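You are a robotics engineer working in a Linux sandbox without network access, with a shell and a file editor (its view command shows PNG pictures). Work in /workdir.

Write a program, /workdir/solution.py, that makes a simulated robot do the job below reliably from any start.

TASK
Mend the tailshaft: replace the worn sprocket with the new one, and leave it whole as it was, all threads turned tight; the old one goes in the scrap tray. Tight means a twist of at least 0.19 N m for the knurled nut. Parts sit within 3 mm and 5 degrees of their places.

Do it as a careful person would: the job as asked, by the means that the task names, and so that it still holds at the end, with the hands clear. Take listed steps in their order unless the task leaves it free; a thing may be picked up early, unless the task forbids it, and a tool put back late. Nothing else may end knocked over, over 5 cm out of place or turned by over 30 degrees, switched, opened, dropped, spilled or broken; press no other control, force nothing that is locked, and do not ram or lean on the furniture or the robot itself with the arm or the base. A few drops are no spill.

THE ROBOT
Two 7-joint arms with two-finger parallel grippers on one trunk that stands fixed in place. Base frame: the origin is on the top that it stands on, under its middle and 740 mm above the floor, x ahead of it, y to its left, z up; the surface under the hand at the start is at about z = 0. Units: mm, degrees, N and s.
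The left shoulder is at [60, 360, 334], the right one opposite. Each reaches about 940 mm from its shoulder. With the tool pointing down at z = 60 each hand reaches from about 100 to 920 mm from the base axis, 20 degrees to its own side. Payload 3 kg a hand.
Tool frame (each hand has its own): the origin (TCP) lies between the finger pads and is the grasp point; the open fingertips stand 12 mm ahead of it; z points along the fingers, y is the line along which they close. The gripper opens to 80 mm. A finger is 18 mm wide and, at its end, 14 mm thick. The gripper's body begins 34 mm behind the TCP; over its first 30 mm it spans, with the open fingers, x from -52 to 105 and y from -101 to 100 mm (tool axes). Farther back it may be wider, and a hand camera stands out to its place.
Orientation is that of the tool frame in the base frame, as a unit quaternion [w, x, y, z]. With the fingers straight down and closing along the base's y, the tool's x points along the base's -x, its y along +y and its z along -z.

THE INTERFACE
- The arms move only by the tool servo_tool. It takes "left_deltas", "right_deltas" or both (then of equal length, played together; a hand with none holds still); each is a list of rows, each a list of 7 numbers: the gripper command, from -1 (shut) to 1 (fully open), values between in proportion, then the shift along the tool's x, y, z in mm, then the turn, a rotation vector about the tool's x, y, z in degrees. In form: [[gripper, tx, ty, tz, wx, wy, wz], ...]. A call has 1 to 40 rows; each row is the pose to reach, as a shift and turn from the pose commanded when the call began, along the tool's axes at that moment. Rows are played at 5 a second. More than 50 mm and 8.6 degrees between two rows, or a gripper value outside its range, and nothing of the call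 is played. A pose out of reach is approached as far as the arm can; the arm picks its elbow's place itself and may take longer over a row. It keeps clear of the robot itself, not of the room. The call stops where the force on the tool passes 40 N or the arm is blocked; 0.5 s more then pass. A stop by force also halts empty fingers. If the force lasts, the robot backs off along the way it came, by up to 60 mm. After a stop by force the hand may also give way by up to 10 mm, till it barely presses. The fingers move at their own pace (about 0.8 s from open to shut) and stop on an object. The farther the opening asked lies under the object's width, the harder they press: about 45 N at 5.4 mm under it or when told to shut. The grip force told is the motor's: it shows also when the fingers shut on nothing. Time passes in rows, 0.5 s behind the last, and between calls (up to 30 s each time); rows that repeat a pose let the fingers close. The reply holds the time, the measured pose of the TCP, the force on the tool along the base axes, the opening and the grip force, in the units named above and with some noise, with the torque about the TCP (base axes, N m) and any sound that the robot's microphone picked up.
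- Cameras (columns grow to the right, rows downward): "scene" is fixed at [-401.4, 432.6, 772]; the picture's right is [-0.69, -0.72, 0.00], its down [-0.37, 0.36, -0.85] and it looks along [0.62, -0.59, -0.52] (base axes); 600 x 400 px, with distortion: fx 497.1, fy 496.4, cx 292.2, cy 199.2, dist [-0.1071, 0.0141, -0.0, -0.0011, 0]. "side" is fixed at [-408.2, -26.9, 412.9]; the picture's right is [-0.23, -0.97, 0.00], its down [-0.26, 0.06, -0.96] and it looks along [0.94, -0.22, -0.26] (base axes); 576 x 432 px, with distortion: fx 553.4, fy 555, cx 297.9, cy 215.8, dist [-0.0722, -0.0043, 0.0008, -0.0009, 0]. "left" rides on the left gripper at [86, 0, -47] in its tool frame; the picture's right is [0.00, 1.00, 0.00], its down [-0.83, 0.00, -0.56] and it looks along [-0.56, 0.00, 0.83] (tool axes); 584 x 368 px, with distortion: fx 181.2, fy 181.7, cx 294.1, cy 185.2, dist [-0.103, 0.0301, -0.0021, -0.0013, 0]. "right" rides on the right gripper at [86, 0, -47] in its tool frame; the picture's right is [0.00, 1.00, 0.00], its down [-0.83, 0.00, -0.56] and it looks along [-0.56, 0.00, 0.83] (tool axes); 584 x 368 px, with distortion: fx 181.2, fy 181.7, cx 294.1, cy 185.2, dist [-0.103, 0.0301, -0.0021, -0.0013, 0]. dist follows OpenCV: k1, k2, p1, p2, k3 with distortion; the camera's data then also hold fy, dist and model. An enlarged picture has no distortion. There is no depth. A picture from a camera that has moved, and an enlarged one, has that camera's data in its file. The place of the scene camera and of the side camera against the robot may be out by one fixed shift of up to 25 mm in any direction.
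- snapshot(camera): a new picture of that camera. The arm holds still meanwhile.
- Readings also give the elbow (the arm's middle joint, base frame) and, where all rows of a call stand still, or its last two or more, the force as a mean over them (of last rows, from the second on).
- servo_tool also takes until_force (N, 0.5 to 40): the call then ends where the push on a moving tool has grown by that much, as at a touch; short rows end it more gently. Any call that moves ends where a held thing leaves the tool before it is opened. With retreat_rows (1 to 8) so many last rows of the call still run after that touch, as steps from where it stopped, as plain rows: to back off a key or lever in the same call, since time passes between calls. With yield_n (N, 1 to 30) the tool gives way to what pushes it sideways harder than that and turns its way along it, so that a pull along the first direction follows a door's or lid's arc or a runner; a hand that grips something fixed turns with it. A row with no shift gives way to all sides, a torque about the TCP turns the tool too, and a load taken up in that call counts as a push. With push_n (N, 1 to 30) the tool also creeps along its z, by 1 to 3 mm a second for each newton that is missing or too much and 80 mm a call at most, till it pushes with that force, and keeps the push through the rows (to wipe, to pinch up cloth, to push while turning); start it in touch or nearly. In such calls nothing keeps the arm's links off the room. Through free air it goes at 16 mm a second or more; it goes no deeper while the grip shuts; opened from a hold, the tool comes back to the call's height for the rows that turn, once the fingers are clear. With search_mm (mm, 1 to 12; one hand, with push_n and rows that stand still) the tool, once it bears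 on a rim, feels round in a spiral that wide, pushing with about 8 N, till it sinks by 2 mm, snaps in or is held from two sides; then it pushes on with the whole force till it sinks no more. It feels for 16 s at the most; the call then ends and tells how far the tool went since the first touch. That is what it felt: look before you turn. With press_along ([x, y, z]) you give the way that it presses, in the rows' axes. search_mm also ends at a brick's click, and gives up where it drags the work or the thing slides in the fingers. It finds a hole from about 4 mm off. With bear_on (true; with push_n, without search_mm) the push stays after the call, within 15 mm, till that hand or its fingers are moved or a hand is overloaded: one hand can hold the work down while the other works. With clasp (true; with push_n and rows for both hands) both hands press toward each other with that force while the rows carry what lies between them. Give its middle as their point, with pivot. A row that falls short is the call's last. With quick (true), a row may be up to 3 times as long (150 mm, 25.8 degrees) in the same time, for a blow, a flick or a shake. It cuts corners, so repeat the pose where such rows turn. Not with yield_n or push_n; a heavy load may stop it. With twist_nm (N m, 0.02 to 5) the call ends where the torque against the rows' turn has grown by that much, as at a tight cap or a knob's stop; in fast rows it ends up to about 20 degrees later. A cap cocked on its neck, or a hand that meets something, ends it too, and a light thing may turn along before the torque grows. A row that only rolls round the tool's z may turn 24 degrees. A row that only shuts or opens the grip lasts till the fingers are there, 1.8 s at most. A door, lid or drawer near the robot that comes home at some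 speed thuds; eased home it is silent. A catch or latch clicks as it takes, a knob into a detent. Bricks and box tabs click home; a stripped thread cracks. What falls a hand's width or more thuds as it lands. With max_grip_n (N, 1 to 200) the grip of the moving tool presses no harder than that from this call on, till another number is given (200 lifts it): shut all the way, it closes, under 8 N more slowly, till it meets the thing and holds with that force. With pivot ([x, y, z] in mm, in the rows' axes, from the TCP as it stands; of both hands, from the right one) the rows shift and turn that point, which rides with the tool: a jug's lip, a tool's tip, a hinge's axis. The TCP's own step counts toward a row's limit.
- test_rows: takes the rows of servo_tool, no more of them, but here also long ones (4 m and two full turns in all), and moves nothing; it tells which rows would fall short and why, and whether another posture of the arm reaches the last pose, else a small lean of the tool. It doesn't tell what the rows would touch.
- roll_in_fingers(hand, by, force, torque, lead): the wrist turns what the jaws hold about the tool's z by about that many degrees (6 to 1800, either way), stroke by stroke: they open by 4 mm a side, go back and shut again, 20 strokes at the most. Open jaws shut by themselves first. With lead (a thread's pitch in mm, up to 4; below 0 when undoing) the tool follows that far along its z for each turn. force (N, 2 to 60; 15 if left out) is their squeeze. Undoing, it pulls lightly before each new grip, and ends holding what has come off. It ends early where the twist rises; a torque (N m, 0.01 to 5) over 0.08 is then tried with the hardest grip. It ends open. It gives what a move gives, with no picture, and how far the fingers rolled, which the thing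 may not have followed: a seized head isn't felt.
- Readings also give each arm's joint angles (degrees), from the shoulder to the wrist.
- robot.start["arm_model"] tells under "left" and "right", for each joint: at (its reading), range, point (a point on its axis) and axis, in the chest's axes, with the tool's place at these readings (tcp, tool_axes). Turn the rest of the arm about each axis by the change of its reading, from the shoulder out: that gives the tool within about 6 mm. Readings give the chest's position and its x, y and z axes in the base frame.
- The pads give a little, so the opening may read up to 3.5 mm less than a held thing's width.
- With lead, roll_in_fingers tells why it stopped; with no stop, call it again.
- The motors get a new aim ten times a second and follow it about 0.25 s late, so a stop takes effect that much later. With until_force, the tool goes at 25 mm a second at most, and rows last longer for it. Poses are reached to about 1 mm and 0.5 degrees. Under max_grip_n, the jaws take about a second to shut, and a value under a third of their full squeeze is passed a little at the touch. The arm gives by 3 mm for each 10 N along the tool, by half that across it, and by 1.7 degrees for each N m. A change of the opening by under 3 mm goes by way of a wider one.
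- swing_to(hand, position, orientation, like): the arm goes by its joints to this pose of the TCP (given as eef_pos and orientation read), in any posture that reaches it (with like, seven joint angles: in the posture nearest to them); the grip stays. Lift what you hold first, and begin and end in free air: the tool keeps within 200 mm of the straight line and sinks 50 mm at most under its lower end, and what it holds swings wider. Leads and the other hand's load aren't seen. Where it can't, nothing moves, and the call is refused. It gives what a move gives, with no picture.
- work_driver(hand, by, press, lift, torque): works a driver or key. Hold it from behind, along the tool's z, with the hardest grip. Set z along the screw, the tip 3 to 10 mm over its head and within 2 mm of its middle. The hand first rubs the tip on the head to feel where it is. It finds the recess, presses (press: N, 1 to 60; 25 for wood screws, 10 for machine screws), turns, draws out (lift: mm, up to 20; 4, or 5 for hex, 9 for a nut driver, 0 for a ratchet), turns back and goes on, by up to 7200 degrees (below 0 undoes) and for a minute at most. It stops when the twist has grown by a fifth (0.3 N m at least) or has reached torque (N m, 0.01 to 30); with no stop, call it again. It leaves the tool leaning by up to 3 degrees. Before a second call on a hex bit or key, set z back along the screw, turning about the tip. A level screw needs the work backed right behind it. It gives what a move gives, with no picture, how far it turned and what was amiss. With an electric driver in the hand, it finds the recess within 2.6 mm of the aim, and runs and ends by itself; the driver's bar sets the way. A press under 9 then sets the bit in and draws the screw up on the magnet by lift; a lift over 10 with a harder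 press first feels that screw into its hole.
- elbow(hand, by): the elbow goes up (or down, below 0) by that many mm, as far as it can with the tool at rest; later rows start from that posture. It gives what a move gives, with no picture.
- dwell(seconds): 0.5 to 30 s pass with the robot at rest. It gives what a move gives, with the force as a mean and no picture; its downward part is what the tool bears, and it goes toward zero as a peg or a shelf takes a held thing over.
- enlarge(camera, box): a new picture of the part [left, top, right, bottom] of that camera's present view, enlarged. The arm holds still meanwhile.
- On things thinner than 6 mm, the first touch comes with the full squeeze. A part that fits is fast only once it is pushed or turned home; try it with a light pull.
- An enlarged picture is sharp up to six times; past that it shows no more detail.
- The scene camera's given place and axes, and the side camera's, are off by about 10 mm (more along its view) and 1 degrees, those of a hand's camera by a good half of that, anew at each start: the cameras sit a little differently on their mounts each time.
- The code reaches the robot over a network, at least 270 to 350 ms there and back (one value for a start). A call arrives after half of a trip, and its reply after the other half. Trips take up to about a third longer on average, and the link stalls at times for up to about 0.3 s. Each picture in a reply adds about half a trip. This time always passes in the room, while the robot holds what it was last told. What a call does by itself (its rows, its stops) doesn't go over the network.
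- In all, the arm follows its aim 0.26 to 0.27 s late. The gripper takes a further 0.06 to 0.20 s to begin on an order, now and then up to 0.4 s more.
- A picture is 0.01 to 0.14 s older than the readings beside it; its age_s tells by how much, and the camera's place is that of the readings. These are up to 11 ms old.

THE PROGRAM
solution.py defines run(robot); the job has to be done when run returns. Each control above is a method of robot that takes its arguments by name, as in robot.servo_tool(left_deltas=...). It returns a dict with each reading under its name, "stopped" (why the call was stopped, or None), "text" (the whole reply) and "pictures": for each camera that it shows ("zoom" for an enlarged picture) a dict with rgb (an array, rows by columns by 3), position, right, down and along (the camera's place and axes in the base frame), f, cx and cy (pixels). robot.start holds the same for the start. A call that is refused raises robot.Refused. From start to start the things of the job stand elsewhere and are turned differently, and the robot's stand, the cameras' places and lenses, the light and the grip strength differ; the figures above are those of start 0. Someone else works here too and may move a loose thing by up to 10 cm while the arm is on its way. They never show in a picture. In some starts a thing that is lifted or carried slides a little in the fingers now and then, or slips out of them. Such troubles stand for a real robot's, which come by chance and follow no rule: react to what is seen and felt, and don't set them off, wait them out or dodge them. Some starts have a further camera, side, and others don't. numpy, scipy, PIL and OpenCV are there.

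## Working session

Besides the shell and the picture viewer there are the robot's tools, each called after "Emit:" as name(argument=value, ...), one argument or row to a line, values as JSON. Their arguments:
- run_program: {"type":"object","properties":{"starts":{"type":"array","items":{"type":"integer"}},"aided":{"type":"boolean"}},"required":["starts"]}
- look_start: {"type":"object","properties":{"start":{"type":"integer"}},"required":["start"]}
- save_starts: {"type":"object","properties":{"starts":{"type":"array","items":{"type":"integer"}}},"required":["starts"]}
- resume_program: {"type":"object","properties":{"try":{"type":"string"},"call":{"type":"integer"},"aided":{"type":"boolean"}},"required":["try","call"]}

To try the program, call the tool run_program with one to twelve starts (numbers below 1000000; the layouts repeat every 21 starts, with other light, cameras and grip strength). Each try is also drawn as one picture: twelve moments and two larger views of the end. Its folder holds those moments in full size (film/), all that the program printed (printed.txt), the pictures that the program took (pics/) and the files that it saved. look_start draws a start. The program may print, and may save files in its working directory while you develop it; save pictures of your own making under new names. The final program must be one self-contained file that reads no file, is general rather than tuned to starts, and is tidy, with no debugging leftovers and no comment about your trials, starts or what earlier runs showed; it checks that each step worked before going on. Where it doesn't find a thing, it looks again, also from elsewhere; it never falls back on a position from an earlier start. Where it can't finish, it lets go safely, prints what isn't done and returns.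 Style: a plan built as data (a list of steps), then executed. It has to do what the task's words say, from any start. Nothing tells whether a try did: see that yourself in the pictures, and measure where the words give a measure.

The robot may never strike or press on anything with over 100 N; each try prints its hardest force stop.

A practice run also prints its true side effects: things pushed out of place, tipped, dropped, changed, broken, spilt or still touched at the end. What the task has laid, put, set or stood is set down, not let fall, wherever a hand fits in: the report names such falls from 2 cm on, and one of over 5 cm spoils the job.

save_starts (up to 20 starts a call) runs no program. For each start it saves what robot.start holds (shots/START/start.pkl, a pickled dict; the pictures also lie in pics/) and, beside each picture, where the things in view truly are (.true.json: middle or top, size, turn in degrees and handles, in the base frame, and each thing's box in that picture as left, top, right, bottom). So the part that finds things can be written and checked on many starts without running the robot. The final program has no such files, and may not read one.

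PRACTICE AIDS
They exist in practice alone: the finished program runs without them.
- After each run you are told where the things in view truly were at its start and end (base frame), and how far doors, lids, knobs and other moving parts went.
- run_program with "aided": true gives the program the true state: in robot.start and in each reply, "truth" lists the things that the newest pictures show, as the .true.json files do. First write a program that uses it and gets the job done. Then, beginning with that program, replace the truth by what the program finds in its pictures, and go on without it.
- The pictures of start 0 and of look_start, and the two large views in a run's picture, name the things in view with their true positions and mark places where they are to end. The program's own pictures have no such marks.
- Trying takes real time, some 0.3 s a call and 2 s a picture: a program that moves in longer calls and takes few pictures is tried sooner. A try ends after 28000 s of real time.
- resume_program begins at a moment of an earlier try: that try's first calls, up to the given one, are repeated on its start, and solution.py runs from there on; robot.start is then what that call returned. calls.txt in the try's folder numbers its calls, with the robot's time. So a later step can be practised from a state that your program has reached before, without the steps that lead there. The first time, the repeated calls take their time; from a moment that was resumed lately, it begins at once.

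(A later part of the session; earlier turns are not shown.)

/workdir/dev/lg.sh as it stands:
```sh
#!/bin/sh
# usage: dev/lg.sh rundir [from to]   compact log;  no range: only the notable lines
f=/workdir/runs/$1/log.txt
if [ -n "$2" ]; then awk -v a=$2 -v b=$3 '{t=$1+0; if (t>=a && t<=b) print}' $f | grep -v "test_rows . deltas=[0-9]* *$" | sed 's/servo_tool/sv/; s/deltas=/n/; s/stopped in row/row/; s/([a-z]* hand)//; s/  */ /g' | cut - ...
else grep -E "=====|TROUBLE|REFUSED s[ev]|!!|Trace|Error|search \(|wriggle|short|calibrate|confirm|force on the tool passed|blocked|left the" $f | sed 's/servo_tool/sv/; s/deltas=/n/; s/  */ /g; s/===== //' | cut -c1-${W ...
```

Emit:
run_program(
  starts=[44,42,46,48,52,53,55,57,58,59,61,62],
  aided=true,
)

```text
start 44: the program ran to its end; ended at 800 s after 319 calls; force stops 0; side effects: none; picture: runs/030_start44/film.png
truly, at the start (base frame, mm): guide disc middle [152.0, -131.0, 32.0], turned -45.0 degrees; new sprocket middle [41.0, -189.0, 14.0], turned 33.0 degrees; guide disc middle [152.0, -131.0, 72.0], turned -45.0 degrees; spacer sleeve middle [152.0, -131.0, 86.0], turned -45.0 degrees; shaft bearing middle [152.0, -131.0, 100.0], turned -45.0 degrees; thrust collar middle [152.0, -131.0, 110.0], turned -45.0 degrees; knurled nut middle [152.0, -131.0, 122.0], turned -45.0 degrees; worn sprocket middle [152.0, -131.0, 52.0], turned -45.0 degrees; scrap tray top [260.0, -276.0, 4.0], turned -61.0 degrees; leaflet middle [446.0, -17.0, 133.0], turned -25.0 degrees; scrap tray middle [260.0, -276.0, 15.0], turned -61.0 degrees
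truly, at the end (base frame, mm): guide disc middle [152.0, -131.0, 32.0], turned -46.0 degrees; new sprocket middle [152.0, -131.0, 52.0], turned -44.0 degrees; guide disc middle [152.0, -131.0, 72.0], turned -45.0 degrees; spacer sleeve middle [152.0, -130.0, 86.0], turned -48.0 degrees; shaft bearing middle [152.0, -131.0, 100.0], turned -22.0 degrees; thrust collar middle [152.0, -130.0, 110.0], turned -112.0 degrees; knurled nut middle [152.0, -131.0, 122.0], turned -10.0 degrees; worn sprocket middle [258.0, -274.0, 18.0], turned -176.0 degrees; scrap tray top [260.0, -276.0, 4.0], turned -61.0 degrees
The tailshaft is mended.

start 42: the program ran to its end; ended at 806 s after 339 calls; force stops 0; side effects: none; picture: runs/030_start42/film.png
truly, at the start (base frame, mm): guide disc middle [223.0, -202.0, 32.0], turned -45.0 degrees; new sprocket middle [289.0, -107.0, 14.0], turned -156.0 degrees; guide disc middle [223.0, -202.0, 72.0], turned -45.0 degrees; spacer sleeve middle [223.0, -202.0, 86.0], turned -45.0 degrees; shaft bearing middle [223.0, -202.0, 100.0], turned -45.0 degrees; thrust collar middle [223.0, -202.0, 110.0], turned -45.0 degrees; knurled nut middle [223.0, -202.0, 122.0], turned -45.0 degrees; worn sprocket middle [223.0, -202.0, 52.0], turned -45.0 degrees; scrap tray top [370.0, -308.0, 4.0], turned -46.0 degrees; leaflet middle [507.0, 10.0, 133.0], turned -62.0 degrees; scrap tray middle [370.0, -308.0, 15.0], turned -46.0 degrees
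truly, at the end (base frame, mm): guide disc middle [223.0, -202.0, 32.0], turned -46.0 degrees; new sprocket middle [222.0, -202.0, 52.0], turned -135.0 degrees; guide disc middle [223.0, -202.0, 72.0], turned -45.0 degrees; spacer sleeve middle [223.0, -202.0, 86.0], turned -45.0 degrees; shaft bearing middle [223.0, -201.0, 100.0], turned 14.0 degrees; thrust collar middle [223.0, -202.0, 110.0], turned 58.0 degrees; knurled nut middle [223.0, -202.0, 122.0], turned 10.0 degrees; worn sprocket middle [364.0, -300.0, 18.0], turned 109.0 degrees; scrap tray top [370.0, -308.0, 4.0], turned -46.0 degrees
The tailshaft is mended.

start 46: the program ran to its end; ended at 801 s after 338 calls; force stops 1, the hardest at 40 N; side effects: none; picture: runs/030_start46/film.png
truly, at the start (base frame, mm): guide disc middle [223.0, -202.0, 32.0], turned -45.0 degrees; new sprocket middle [172.0, -96.0, 14.0], turned 105.0 degrees; guide disc middle [223.0, -202.0, 72.0], turned -45.0 degrees; spacer sleeve middle [223.0, -202.0, 86.0], turned -45.0 degrees; shaft bearing middle [223.0, -202.0, 100.0], turned -45.0 degrees; thrust collar middle [223.0, -202.0, 110.0], turned -45.0 degrees; knurled nut middle [223.0, -202.0, 122.0], turned -45.0 degrees; worn sprocket middle [223.0, -202.0, 52.0], turned -45.0 degrees; scrap tray top [383.0, -404.0, 4.0], turned -74.0 degrees; leaflet middle [474.0, -113.0, 133.0], turned -56.0 degrees; scrap tray middle [383.0, -404.0, 15.0], turned -74.0 degrees
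truly, at the end (base frame, mm): guide disc middle [223.0, -202.0, 32.0], turned -45.0 degrees; new sprocket middle [223.0, -202.0, 52.0], turned 45.0 degrees; guide disc middle [223.0, -202.0, 72.0], turned -44.0 degrees; spacer sleeve middle [222.0, -201.0, 86.0], turned -56.0 degrees; shaft bearing middle [223.0, -202.0, 100.0], turned -121.0 degrees; thrust collar middle [223.0, -202.0, 110.0], turned -83.0 degrees; knurled nut middle [223.0, -202.0, 122.0], turned -19.0 degrees; worn sprocket middle [389.0, -424.0, 18.0], turned 51.0 degrees; scrap tray top [383.0, -404.0, 4.0], turned -74.0 degrees
Trying again, as the knurled nut has left the fingers.
The tailshaft is mended.

start 48: the program ran to its end; ended at 789 s after 325 calls; force stops 0; side effects: none; picture: runs/030_start48/film.png
truly, at the start (base frame, mm): guide disc middle [223.0, -202.0, 32.0], turned -45.0 degrees; new sprocket middle [204.0, -47.0, 14.0], turned 177.0 degrees; guide disc middle [223.0, -202.0, 72.0], turned -45.0 degrees; spacer sleeve middle [223.0, -202.0, 86.0], turned -45.0 degrees; shaft bearing middle [223.0, -202.0, 100.0], turned -45.0 degrees; thrust collar middle [223.0, -202.0, 110.0], turned -45.0 degrees; knurled nut middle [223.0, -202.0, 122.0], turned -45.0 degrees; worn sprocket middle [223.0, -202.0, 52.0], turned -45.0 degrees; scrap tray top [435.0, -346.0, 4.0], turned -35.0 degrees; leaflet middle [416.0, 3.0, 133.0], turned -47.0 degrees; scrap tray middle [435.0, -346.0, 15.0], turned -35.0 degrees
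truly, at the end (base frame, mm): guide disc middle [223.0, -202.0, 32.0], turned -46.0 degrees; new sprocket middle [223.0, -202.0, 52.0], turned -135.0 degrees; guide disc middle [223.0, -202.0, 72.0], turned -45.0 degrees; spacer sleeve middle [223.0, -201.0, 86.0], turned -42.0 degrees; shaft bearing middle [223.0, -202.0, 100.0], turned -2.0 degrees; thrust collar middle [223.0, -201.0, 110.0], turned -20.0 degrees; knurled nut middle [223.0, -202.0, 122.0], turned 98.0 degrees; worn sprocket middle [434.0, -346.0, 18.0], turned 15.0 degrees; scrap tray top [435.0, -346.0, 4.0], turned -35.0 degrees
The tailshaft is mended.

start 52: the program ran to its end; ended at 831 s after 354 calls; force stops 0; side effects: none; picture: runs/030_start52/film.png
truly, at the start (base frame, mm): guide disc middle [223.0, -202.0, 32.0], turned -45.0 degrees; new sprocket middle [152.0, 86.0, 14.0], turned 69.0 degrees; guide disc middle [223.0, -202.0, 72.0], turned -45.0 degrees; spacer sleeve middle [223.0, -202.0, 86.0], turned -45.0 degrees; shaft bearing middle [223.0, -202.0, 100.0], turned -45.0 degrees; thrust collar middle [223.0, -202.0, 110.0], turned -45.0 degrees; knurled nut middle [223.0, -202.0, 122.0], turned -45.0 degrees; worn sprocket middle [223.0, -202.0, 52.0], turned -45.0 degrees; scrap tray top [448.0, -339.0, 4.0], turned -63.0 degrees; leaflet middle [468.0, -39.0, 133.0], turned -45.0 degrees; scrap tray middle [448.0, -339.0, 15.0], turned -63.0 degrees
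truly, at the end (base frame, mm): guide disc middle [223.0, -202.0, 32.0], turned -45.0 degrees; new sprocket middle [223.0, -201.0, 52.0], turned 135.0 degrees; guide disc middle [223.0, -202.0, 72.0], turned -46.0 degrees; spacer sleeve middle [223.0, -202.0, 86.0], turned 5.0 degrees; shaft bearing middle [223.0, -202.0, 100.0], turned -45.0 degrees; thrust collar middle [223.0, -202.0, 110.0], turned -7.0 degrees; knurled nut middle [223.0, -202.0, 122.0], turned -117.0 degrees; worn sprocket middle [458.0, -355.0, 18.0], turned 36.0 degrees; scrap tray top [448.0, -339.0, 4.0], turned -63.0 degrees
The tailshaft is mended.

start 53: the program ran to its end; ended at 725 s after 300 calls; force stops 0; side effects: none; picture: runs/030_start53/film.png
truly, at the start (base frame, mm): guide disc middle [223.0, 202.0, 32.0], turned -135.0 degrees; new sprocket middle [310.0, 338.0, 14.0], turned 168.0 degrees; guide disc middle [223.0, 202.0, 72.0], turned -135.0 degrees; spacer sleeve middle [223.0, 202.0, 86.0], turned -135.0 degrees; shaft bearing middle [223.0, 202.0, 100.0], turned -135.0 degrees; thrust collar middle [223.0, 202.0, 110.0], turned -135.0 degrees; knurled nut middle [223.0, 202.0, 122.0], turned -135.0 degrees; worn sprocket middle [223.0, 202.0, 52.0], turned -135.0 degrees; scrap tray top [66.0, 162.0, 4.0], turned -138.0 degrees
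truly, at the end (base frame, mm): guide disc middle [223.0, 201.0, 32.0], turned -135.0 degrees; new sprocket middle [223.0, 202.0, 52.0], turned -135.0 degrees; guide disc middle [223.0, 202.0, 72.0], turned 45.0 degrees; spacer sleeve middle [223.0, 202.0, 86.0], turned -136.0 degrees; shaft bearing middle [223.0, 201.0, 100.0], turned -138.0 degrees; thrust collar middle [222.0, 202.0, 110.0], turned -143.0 degrees; knurled nut middle [223.0, 202.0, 122.0], turned -78.0 degrees; worn sprocket middle [71.0, 160.0, 18.0], turned 102.0 degrees; scrap tray top [66.0, 162.0, 4.0], turned -138.0 degrees
The tailshaft is mended.

start 55: the program ran to its end; ended at 867 s after 361 calls; force stops 0; side effects: none; picture: runs/030_start55/film.png
truly, at the start (base frame, mm): guide disc middle [131.0, 11.0, 32.0], turned 45.0 degrees; new sprocket middle [-81.0, -208.0, 14.0], turned 137.0 degrees; guide disc middle [131.0, 11.0, 72.0], turned 45.0 degrees; spacer sleeve middle [131.0, 11.0, 86.0], turned 45.0 degrees; shaft bearing middle [131.0, 11.0, 100.0], turned 45.0 degrees; thrust collar middle [131.0, 11.0, 110.0], turned 45.0 degrees; knurled nut middle [131.0, 11.0, 122.0], turned 45.0 degrees; worn sprocket middle [131.0, 11.0, 52.0], turned 45.0 degrees; scrap tray top [289.0, 59.0, 4.0], turned 31.0 degrees; scrap tray middle [289.0, 59.0, 15.0], turned 31.0 degrees
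truly, at the end (base frame, mm): guide disc middle [131.0, 11.0, 32.0], turned 45.0 degrees; new sprocket middle [131.0, 11.0, 52.0], turned 45.0 degrees; guide disc middle [131.0, 10.0, 72.0], turned 45.0 degrees; spacer sleeve middle [131.0, 10.0, 86.0], turned 45.0 degrees; shaft bearing middle [131.0, 11.0, 100.0], turned 19.0 degrees; thrust collar middle [131.0, 11.0, 110.0], turned 115.0 degrees; knurled nut middle [131.0, 11.0, 122.0], turned -67.0 degrees; worn sprocket middle [287.0, 56.0, 18.0], turned 106.0 degrees; scrap tray top [289.0, 59.0, 4.0], turned 31.0 degrees
The tailshaft is mended.

start 57: the program ran to its end; ended at 835 s after 350 calls; force stops 0; side effects: none; picture: runs/030_start57/film.png
truly, at the start (base frame, mm): guide disc middle [223.0, -202.0, 32.0], turned -45.0 degrees; new sprocket middle [278.0, -129.0, 14.0], turned 129.0 degrees; guide disc middle [223.0, -202.0, 72.0], turned -45.0 degrees; spacer sleeve middle [223.0, -202.0, 86.0], turned -45.0 degrees; shaft bearing middle [223.0, -202.0, 100.0], turned -45.0 degrees; thrust collar middle [223.0, -202.0, 110.0], turned -45.0 degrees; knurled nut middle [223.0, -202.0, 122.0], turned -45.0 degrees; worn sprocket middle [223.0, -202.0, 52.0], turned -45.0 degrees; scrap tray top [393.0, -329.0, 4.0], turned -74.0 degrees; leaflet middle [476.0, -26.0, 133.0], turned -27.0 degrees; scrap tray middle [393.0, -329.0, 15.0], turned -74.0 degrees
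truly, at the end (base frame, mm): guide disc middle [223.0, -202.0, 32.0], turned -45.0 degrees; new sprocket middle [223.0, -202.0, 52.0], turned 136.0 degrees; guide disc middle [223.0, -202.0, 72.0], turned -45.0 degrees; spacer sleeve middle [222.0, -202.0, 86.0], turned -33.0 degrees; shaft bearing middle [223.0, -202.0, 100.0], turned 65.0 degrees; thrust collar middle [222.0, -201.0, 110.0], turned -58.0 degrees; knurled nut middle [223.0, -202.0, 122.0], turned 68.0 degrees; worn sprocket middle [386.0, -309.0, 18.0], turned 85.0 degrees; scrap tray top [393.0, -329.0, 4.0], turned -74.0 degrees
Trying again, as the worn sprocket has left the fingers.
Trying again, as the shaft bearing has left the fingers.
The tailshaft is mended.

start 58: the program ran to its end; ended at 705 s after 298 calls; force stops 0; side effects: none; picture: runs/030_start58/film.png
truly, at the start (base frame, mm): guide disc middle [223.0, -202.0, 32.0], turned -45.0 degrees; new sprocket middle [79.0, -142.0, 14.0], turned -112.0 degrees; guide disc middle [223.0, -202.0, 72.0], turned -45.0 degrees; spacer sleeve middle [223.0, -202.0, 86.0], turned -45.0 degrees; shaft bearing middle [223.0, -202.0, 100.0], turned -45.0 degrees; thrust collar middle [223.0, -202.0, 110.0], turned -45.0 degrees; knurled nut middle [223.0, -202.0, 122.0], turned -45.0 degrees; worn sprocket middle [223.0, -202.0, 52.0], turned -45.0 degrees; scrap tray top [401.0, -312.0, 4.0], turned -81.0 degrees; leaflet middle [487.0, 27.0, 133.0], turned -34.0 degrees
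truly, at the end (base frame, mm): guide disc middle [223.0, -202.0, 32.0], turned -44.0 degrees; new sprocket middle [223.0, -202.0, 52.0], turned 45.0 degrees; guide disc middle [223.0, -202.0, 72.0], turned -45.0 degrees; spacer sleeve middle [223.0, -202.0, 86.0], turned -108.0 degrees; shaft bearing middle [223.0, -201.0, 100.0], turned -28.0 degrees; thrust collar middle [223.0, -202.0, 110.0], turned -23.0 degrees; knurled nut middle [223.0, -202.0, 122.0], turned 46.0 degrees; worn sprocket middle [398.0, -308.0, 18.0], turned 124.0 degrees; scrap tray top [401.0, -312.0, 4.0], turned -81.0 degrees
The tailshaft is mended.

start 59: the program ran to its end; ended at 726 s after 298 calls; force stops 0; side effects: none; picture: runs/030_start59/film.png
truly, at the start (base frame, mm): guide disc middle [223.0, 202.0, 32.0], turned -135.0 degrees; new sprocket middle [317.0, 302.0, 14.0], turned 138.0 degrees; guide disc middle [223.0, 202.0, 72.0], turned -135.0 degrees; spacer sleeve middle [223.0, 202.0, 86.0], turned -135.0 degrees; shaft bearing middle [223.0, 202.0, 100.0], turned -135.0 degrees; thrust collar middle [223.0, 202.0, 110.0], turned -135.0 degrees; knurled nut middle [223.0, 202.0, 122.0], turned -135.0 degrees; worn sprocket middle [223.0, 202.0, 52.0], turned -135.0 degrees; scrap tray top [38.0, 179.0, 4.0], turned -116.0 degrees
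truly, at the end (base frame, mm): guide disc middle [223.0, 202.0, 32.0], turned -135.0 degrees; new sprocket middle [222.0, 202.0, 52.0], turned 135.0 degrees; guide disc middle [222.0, 202.0, 72.0], turned -135.0 degrees; spacer sleeve middle [223.0, 201.0, 86.0], turned -134.0 degrees; shaft bearing middle [223.0, 202.0, 100.0], turned -135.0 degrees; thrust collar middle [223.0, 202.0, 110.0], turned -144.0 degrees; knurled nut middle [223.0, 202.0, 122.0], turned -93.0 degrees; worn sprocket middle [39.0, 181.0, 18.0], turned 132.0 degrees; scrap tray top [38.0, 179.0, 4.0], turned -116.0 degrees
The tailshaft is mended.

start 61: the program ran to its end; ended at 728 s after 311 calls; force stops 0; side effects: none; picture: runs/030_start61/film.png
truly, at the start (base frame, mm): guide disc middle [215.0, -50.0, 32.0], turned -90.0 degrees; new sprocket middle [205.0, 71.0, 14.0], turned -16.0 degrees; guide disc middle [215.0, -50.0, 72.0], turned -90.0 degrees; spacer sleeve middle [215.0, -50.0, 86.0], turned -90.0 degrees; shaft bearing middle [215.0, -50.0, 100.0], turned -90.0 degrees; thrust collar middle [215.0, -50.0, 110.0], turned -90.0 degrees; knurled nut middle [215.0, -50.0, 122.0], turned -90.0 degrees; worn sprocket middle [215.0, -50.0, 52.0], turned -90.0 degrees; scrap tray top [357.0, -214.0, 4.0], turned -75.0 degrees; leaflet middle [582.0, -100.0, 133.0], turned -89.0 degrees; scrap tray middle [357.0, -214.0, 15.0], turned -75.0 degrees
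truly, at the end (base frame, mm): guide disc middle [215.0, -50.0, 32.0], turned -90.0 degrees; new sprocket middle [215.0, -50.0, 52.0], turned -90.0 degrees; guide disc middle [215.0, -50.0, 72.0], turned 179.0 degrees; spacer sleeve middle [215.0, -51.0, 86.0], turned -103.0 degrees; shaft bearing middle [215.0, -50.0, 100.0], turned -165.0 degrees; thrust collar middle [215.0, -50.0, 110.0], turned 82.0 degrees; knurled nut middle [215.0, -50.0, 122.0], turned 41.0 degrees; worn sprocket middle [355.0, -213.0, 18.0], turned -149.0 degrees; scrap tray top [357.0, -214.0, 4.0], turned -75.0 degrees
Trying again, as the guide disc has left the fingers.
Trying again, as the thrust collar has left the fingers.
The tailshaft is mended.

start 62: the program ran to its end; ended at 743 s after 311 calls; force stops 0; side effects: none; picture: runs/030_start62/film.png
truly, at the start (base frame, mm): guide disc middle [223.0, -202.0, 32.0], turned -45.0 degrees; new sprocket middle [178.0, -54.0, 14.0], turned 106.0 degrees; guide disc middle [223.0, -202.0, 72.0], turned -45.0 degrees; spacer sleeve middle [223.0, -202.0, 86.0], turned -45.0 degrees; shaft bearing middle [223.0, -202.0, 100.0], turned -45.0 degrees; thrust collar middle [223.0, -202.0, 110.0], turned -45.0 degrees; knurled nut middle [223.0, -202.0, 122.0], turned -45.0 degrees; worn sprocket middle [223.0, -202.0, 52.0], turned -45.0 degrees; scrap tray top [451.0, -316.0, 4.0], turned -54.0 degrees; leaflet middle [481.0, -2.0, 133.0], turned -53.0 degrees; scrap tray middle [451.0, -316.0, 15.0], turned -54.0 degrees
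truly, at the end (base frame, mm): guide disc middle [223.0, -202.0, 32.0], turned -45.0 degrees; new sprocket middle [223.0, -201.0, 52.0], turned 136.0 degrees; guide disc middle [222.0, -202.0, 72.0], turned -45.0 degrees; spacer sleeve middle [222.0, -201.0, 86.0], turned -55.0 degrees; shaft bearing middle [223.0, -201.0, 100.0], turned -61.0 degrees; thrust collar middle [223.0, -202.0, 110.0], turned -23.0 degrees; knurled nut middle [223.0, -202.0, 122.0], turned 31.0 degrees; worn sprocket middle [450.0, -316.0, 18.0], turned -153.0 degrees; scrap tray top [451.0, -316.0, 4.0], turned -54.0 degrees
Trying again, as there is no room to take the new sprocket.
The tailshaft is mended.
```

```bash
cd /workdir; cp runs/030_start62/log.pkl data/k/030_start62.pkl; cp runs/030_start46/log.pkl data/k/030_start46.pkl; dev/lg.sh 030_start46; grep -B6 -A8 "passed\|40 N" runs/030_start46/log.txt | cut -c1-230; dev/lg.sh 030_start62; grep -A32 "put the new sprocket" runs/030_start62/log.txt | cut -c1-200 | head -50
```

```text
0:fth 5:msh 
 5.2 calibrate ('left', 'knurled nut')
38:tknnut 
 144.7 #59 sv l n14 [222.1 -201.9 159.7 129.2 0.1] w 0.1 F [0.4 -0.3 0.3] STOP stopped in row 1 (left hand): the held thing left the tool; the commanded pose is now the m
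 144.7 TROUBLE in approach : the knurled nut has left the fingers
 144.7 TROUBLE in set_down : the knurled nut has left the fingers
148:tknnut 
 148.6 search ('knurled nut',)
 215.8 #92 sv l n9 [222.8 -201.6 138.1 48.3 -0.3] w 35.2 F [0.6 -0.1 -0.5] STOP stopped in row 4 (left hand): the force on the tool passed its limit at 40 N (the readings
267:tthcol 294:tshbea 323:tspsle 356:tgudis 392:lwospr 
 450.2 search ('scrap tray',)
 469.2 confirm ('worn sprocket',)
469:pnespr 
 469.2 search ('new sprocket',)
506:pgudis 
 541.5 confirm ('guide disc',)
541:pspsle 583:pshbea 607:pthcol 634:pknnut 664:tknnut 
 786.2 search ('knurled nut',)
786:sthwor 
 786.2 search ('worn sprocket',)

 200.6   #86 servo_tool l deltas=1 until_force=20 [222.5 -201.8 138.5 -156.5 -0.0] w 35.4 F [-0.8 2.6 0.5]  
 205.3   #87 servo_tool l deltas=11 max_grip_n=30.0 [221.9 -202.1 137.8 36.0 0.3] w 35.3 F [0.3 -0.2 0.5]  
 207.9   #88 servo_tool l deltas=9 [222.2 -201.7 137.8 -156.2 -0.0] w 35.6 F [0.9 -1.0 0.0]  
 209.1   #89 servo_tool l deltas=1 until_force=4 [222.2 -201.7 137.8 -156.3 -0.0] w 35.5 F [-0.1 1.0 0.3] STOP stopped in row 1 (left hand): touch 
 210.2   #90 servo_tool l deltas=1 until_force=20 [222.2 -201.7 137.8 -156.3 -0.0] w 35.5 F [0.5 0.4 -0.1]  
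 214.4   #91 servo_tool l deltas=11 max_grip_n=30.0 [222.5 -201.8 138.1 35.7 -0.0] w 35.0 F [-0.6 -0.6 0.7]  
 215.8   #92 servo_tool l deltas=9 [222.8 -201.6 138.1 48.3 -0.3] w 35.2 F [0.6 -0.1 -0.5] STOP stopped in row 4 (left hand): the force on the tool passed its limit at 40 N (the readings are from after the stop); the commanded pos
 217.1   #93 servo_tool l deltas=1 until_force=4 [222.8 -201.6 138.1 48.2 -0.3] w 35.2 F [0.3 0.2 0.2] STOP stopped in row 1 (left hand): touch 
 218.1   #94 servo_tool l deltas=1 until_force=20 [222.8 -201.6 138.1 48.2 -0.3] w 35.2 F [0.4 0.3 0.2]  
 220.9   #95 servo_tool l deltas=4 max_grip_n=30.0 [222.3 -202.0 138.3 36.1 0.2] w 35.1 F [0.1 0.4 0.0]  
 223.6   #96 servo_tool l deltas=9 [222.1 -201.9 138.1 -156.3 -0.2] w 35.5 F [-0.5 0.8 0.5]  
 224.8   #97 servo_tool l deltas=1 until_force=4 [222.1 -201.9 138.1 -156.3 -0.2] w 35.6 F [-0.1 0.8 -0.2] STOP stopped in row 1 (left hand): touch 
 225.8   #98 servo_tool l deltas=1 until_force=20 [222.1 -201.9 138.1 -156.3 -0.2] w 35.6 F [0.2 0.1 -0.6]  
 230.2   #99 servo_tool l deltas=11 max_grip_n=30.0 [222.2 -202.0 138.3 35.9 0.2] w 34.9 F [0.0 0.6 -0.1]  
 232.9   #100 servo_tool l deltas=9 [222.2 -201.8 137.9 -156.3 -0.1] w 35.5 F [1.5 -0.3 -0.4]  
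0:fth 5:msh 
 5.3 calibrate ('left', 'knurled nut')
39:tknnut 178:tthcol 205:tshbea 233:tspsle 265:tgudis 299:lwospr 
 354.5 search ('scrap tray',)
 367.4 confirm ('worn sprocket',)
367:pnespr 
 367.4 search ('new sprocket',)
388:pnespr 
 388.0 search ('new sprocket',)
436:pgudis 469:pspsle 505:pshbea 542:pthcol 568:pknnut 607:tknnut 
 729.2 search ('knurled nut',)
729:sthwor 
 729.2 search ('worn sprocket',)

 367.4 ===== put the new sprocket on
 367.4 search ('new sprocket',)
 367.4   #158 snapshot l  pic 14  cpu 0.6
 367.4     sightings scrap tray 1 views ['[450.5 -315.5 0.0 125.8] 0.81', '[357.5 -365.0 0.0 80.1] 0.56', '[353.0 -275.0 0.0 167.4] 0.43'] true [451.0, -316.0, 15.0] yaw -54.0 tilt 0
 367.4     sightings new sprocket 1 views ['[535.5 -198.8 0.0 0.0] 0.51', '[385.6 -131.4 0.0 0.0] 0.23', '[335.1 -141.4 0.0 0.0] 0.23'] true [178.0, -54.0, 14.0] yaw 106.0 tilt 0
 367.4   #159 enlarge l  pic 15  
 367.4     match new sprocket from [535.5 -198.8 0.0 0.0] -> [538.4 -208.0 0.0 147.5] q 0.31 true [178.0, -54.0, 14.0] yaw 106.0 tilt 0 on edge
 367.4 approach right [538.4 -208.0 110.0 90.0 25.0] rise 0 cost 25
 375.5   #160 swing_to l  [311.1 -87.9 449.8 145.5 -12.9] w 57.8 F [-1.2 -0.3 0.2] q [42, 9, 42, 103, -58, 112, 42]  cpu 1.5
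 377.4   #161 swing_to l  [244.5 -7.2 631.2 170.7 -25.3] w 57.8 F [0.4 -0.3 0.3] q [34, -17, 39, 93, -30, 113, 44]  
 379.7   #162 swing_to l  [477.5 155.0 624.9 -165.6 2.8] w 57.8 F [0.4 0.4 -0.7] q [21, -14, 0, 92, 10, 98, 37]  
 382.1   #163 swing_to r  [558.2 -293.5 367.5 127.0 20.5] w 80.2 F [-1.3 -0.3 -0.5] q [18, -14, -19, 132, 36, 57, 28]  
 384.1   #164 swing_to r  [538.6 -208.2 110.0 89.8 24.9] w 80.2 F [0.8 0.2 -0.6] q [24, 16, -9, 136, 54, 34, 58]  
 384.1   #165 enlarge r  pic 16  
 384.1     match new sprocket from [538.4 -208.0 0.0 147.5] -> [555.0 -192.2 0.0 -143.6] q 0.73 true [178.0, -54.0, 14.0] yaw 106.0 tilt 0 on edge
 384.1 recover ()
 388.0   #166 servo_tool r deltas=1 [538.0 -208.0 110.2 89.9 24.9] w 80.2 F [-0.3 0.1 0.0]  cpu 2.2
 388.0 ===== put the new sprocket on
 388.0 search ('new sprocket',)
 388.0   #167 snapshot r  pic 17  
 388.0     sightings scrap tray 1 views ['[462.5 -302.4 0.0 121.5] 0.66', '[516.2 -368.9 0.0 129.4] 0.58', '[402.5 -365.0 0.0 68.1] 0.45'] true [451.0, -316.0, 15.0] yaw -54.0 tilt 0
 388.0     sightings new sprocket 1 views ['[338.0 -302.5 0.0 0.0] 0.37', '[562.0 -191.7 0.0 0.0] 0.33', '[279.2 -197.8 0.0 0.0] 0.32'] true [178.0, -54.0, 14.0] yaw 106.0 tilt 0
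 388.0 approach right [555.0 -252.2 230.0 150.0 30.0] rise 0 cost 6
 390.6   #168 swing_to r  [595.7 -399.3 199.0 80.4 21.2] w 80.2 F [-0.6 -0.8 -0.4] q [14, 8, -21, 132, 40, 39, 59]  cpu 0.6
 392.8   #169 swing_to r  [555.2 -252.1 230.0 150.1 30.1] w 80.2 F [0.3 0.4 0.2] q [8, 14, -2, 114, 18, 78, 28]  
 392.8   #170 snapshot r  pic 18  
 392.8     sightings scrap tray 1 views ['[447.5 -302.0 0.0 124.2] 0.84', '[507.5 -384.5 0.0 122.5] 0.39', '[409.3 -219.5 0.0 39.8] 0.27'] true [451.0, -316.0, 15.0] yaw -54.0 tilt 0
 392.8     sightings new sprocket 1 views ['[560.0 -580.0 0.0 0.0] 0.37', '[147.9 -355.6 0.0 0.0] 0.35', '[824.1 -101.6 0.0 0.0] 0.35'] true [178.0, -54.0, 14.0] yaw 106.0 tilt 0
 392.8 approach right [495.0 -192.2 300.0 120.0 30.0] rise 0 cost 5
 395.4   #171 swing_to r  [495.1 -191.7 300.3 119.8 29.9] w 80.2 F [-0.2 0.4 -0.3] q [-4, -6, 14, 131, 32, 69, 56]  
 395.4   #172 snapshot r  pic 19  
 395.4     sightings scrap tray 1 views ['[452.0 -300.5 0.0 125.8] 0.80', '[489.5 -369.5 0.0 36.8] 0.34', '[387.5 -342.5 0.0 122.3] 0.31'] true [451.0, -316.0, 15.0] yaw -54.0 tilt 0
 395.4     sightings new sprocket 1 views ['[182.0 -38.5 0.0 0.0] 0.87', '[885.0 -223.0 0.0 0.0] 0.54', '[243.8 -620.3 0.0 0.0] 0.46'] true [178.0, -54.0, 14.0] yaw 106.0 tilt 0
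 395.4   #173 enlarge r  pic 20  
 395.4     match new sprocket from [885.0 -223.0 0.0 0.0] -> [890.2 -209.8 0.0 -85.5] q 0.19 true [178.0, -54.0, 14.0] yaw 106.0 tilt 0 on edge
 395.4   #174 enlarge r  pic 21  cpu 1.0
 395.4     match new sprocket from [182.0 -38.5 0.0 0.0] -> [184.8 -38.9 0.0 15.9] q 0.59 true [178.0, -54.0, 14.0] yaw 106.0 tilt 0 upright
 395.4 pick new sprocket left tilt 45 w 70.0 pose [187.2 -39.5 21.3 165.9 45.0] cost 10
 395.4 approach left [187.2 -39.5 21.3 165.9 45.0] rise 40 cost 10
 402.5   #175 swing_to r  [475.8 -155.8 605.3 -133.8 -18.9] w 80.2 F [-0.7 -0.5 0.2] q [39, -23, -15, 107, 11, 82, -20]  cpu 1.0
 404.7   #176 swing_to l  [187.0 -39.5 61.3 165.6 45.1] w 57.8 F [1.0 0.3 0.4] q [55, 26, 6, 129, 32, 63, 22]  
 404.7   #177 test_rows l deltas=1   
 406.6   #178 servo_tool l deltas=1 [187.2 -39.5 61.4 165.6 45.0] w 79.7 F [-0.5 -0.3 1.2]  
 406.6   #179 enlarge l  pic 22  
 406.6     match new sprocket from [184.8 -38.9 0.0 15.9] -> [176.7 -53.7 0.0 16.9] q 0.61 true [178.0, -54.0, 14.0] yaw 106.0 tilt 0 upright
 406.6 pick new sprocket left tilt 45 w 70.0 pose [179.1 -53.0 21.3 196.9 45.0] cost 8
 406.6 approach left [179.1 -53.0 21.3 196.9 45.0] rise 40 cost 8
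 409.4   #180 swing_to l  [179.6 -53.1 61.3 -163.2 44.8] w 79.7 F [-0.1 -0.1 -0.1] q [41, 23, 20, 139, 54, 46, 29]  cpu 0.6
 409.4   #181 test_rows l deltas=1   
 411.0   #182 servo_tool l deltas=1 [179.4 -53.1 61.1 -163.3 44.9] w 79.7 F [-0.6 0.6 0.1]  
```

```bash
cd /workdir; ls; wc -l src/*.py
```

```text
build.sh
built.py
data
dev
grid.py
mk.sh
mont.py
pics
runs
shots
solution.py
src
start0
sub.py
tools_list.py
viz
   70 src/10_head.py
  103 src/15_parts.py
  151 src/20_arm.py
  220 src/30_room.py
  202 src/40_plan.py
   98 src/50_motion.py
  254 src/60_vision.py
  297 src/70_worker.py
  461 src/80_job.py
 1856 total
```

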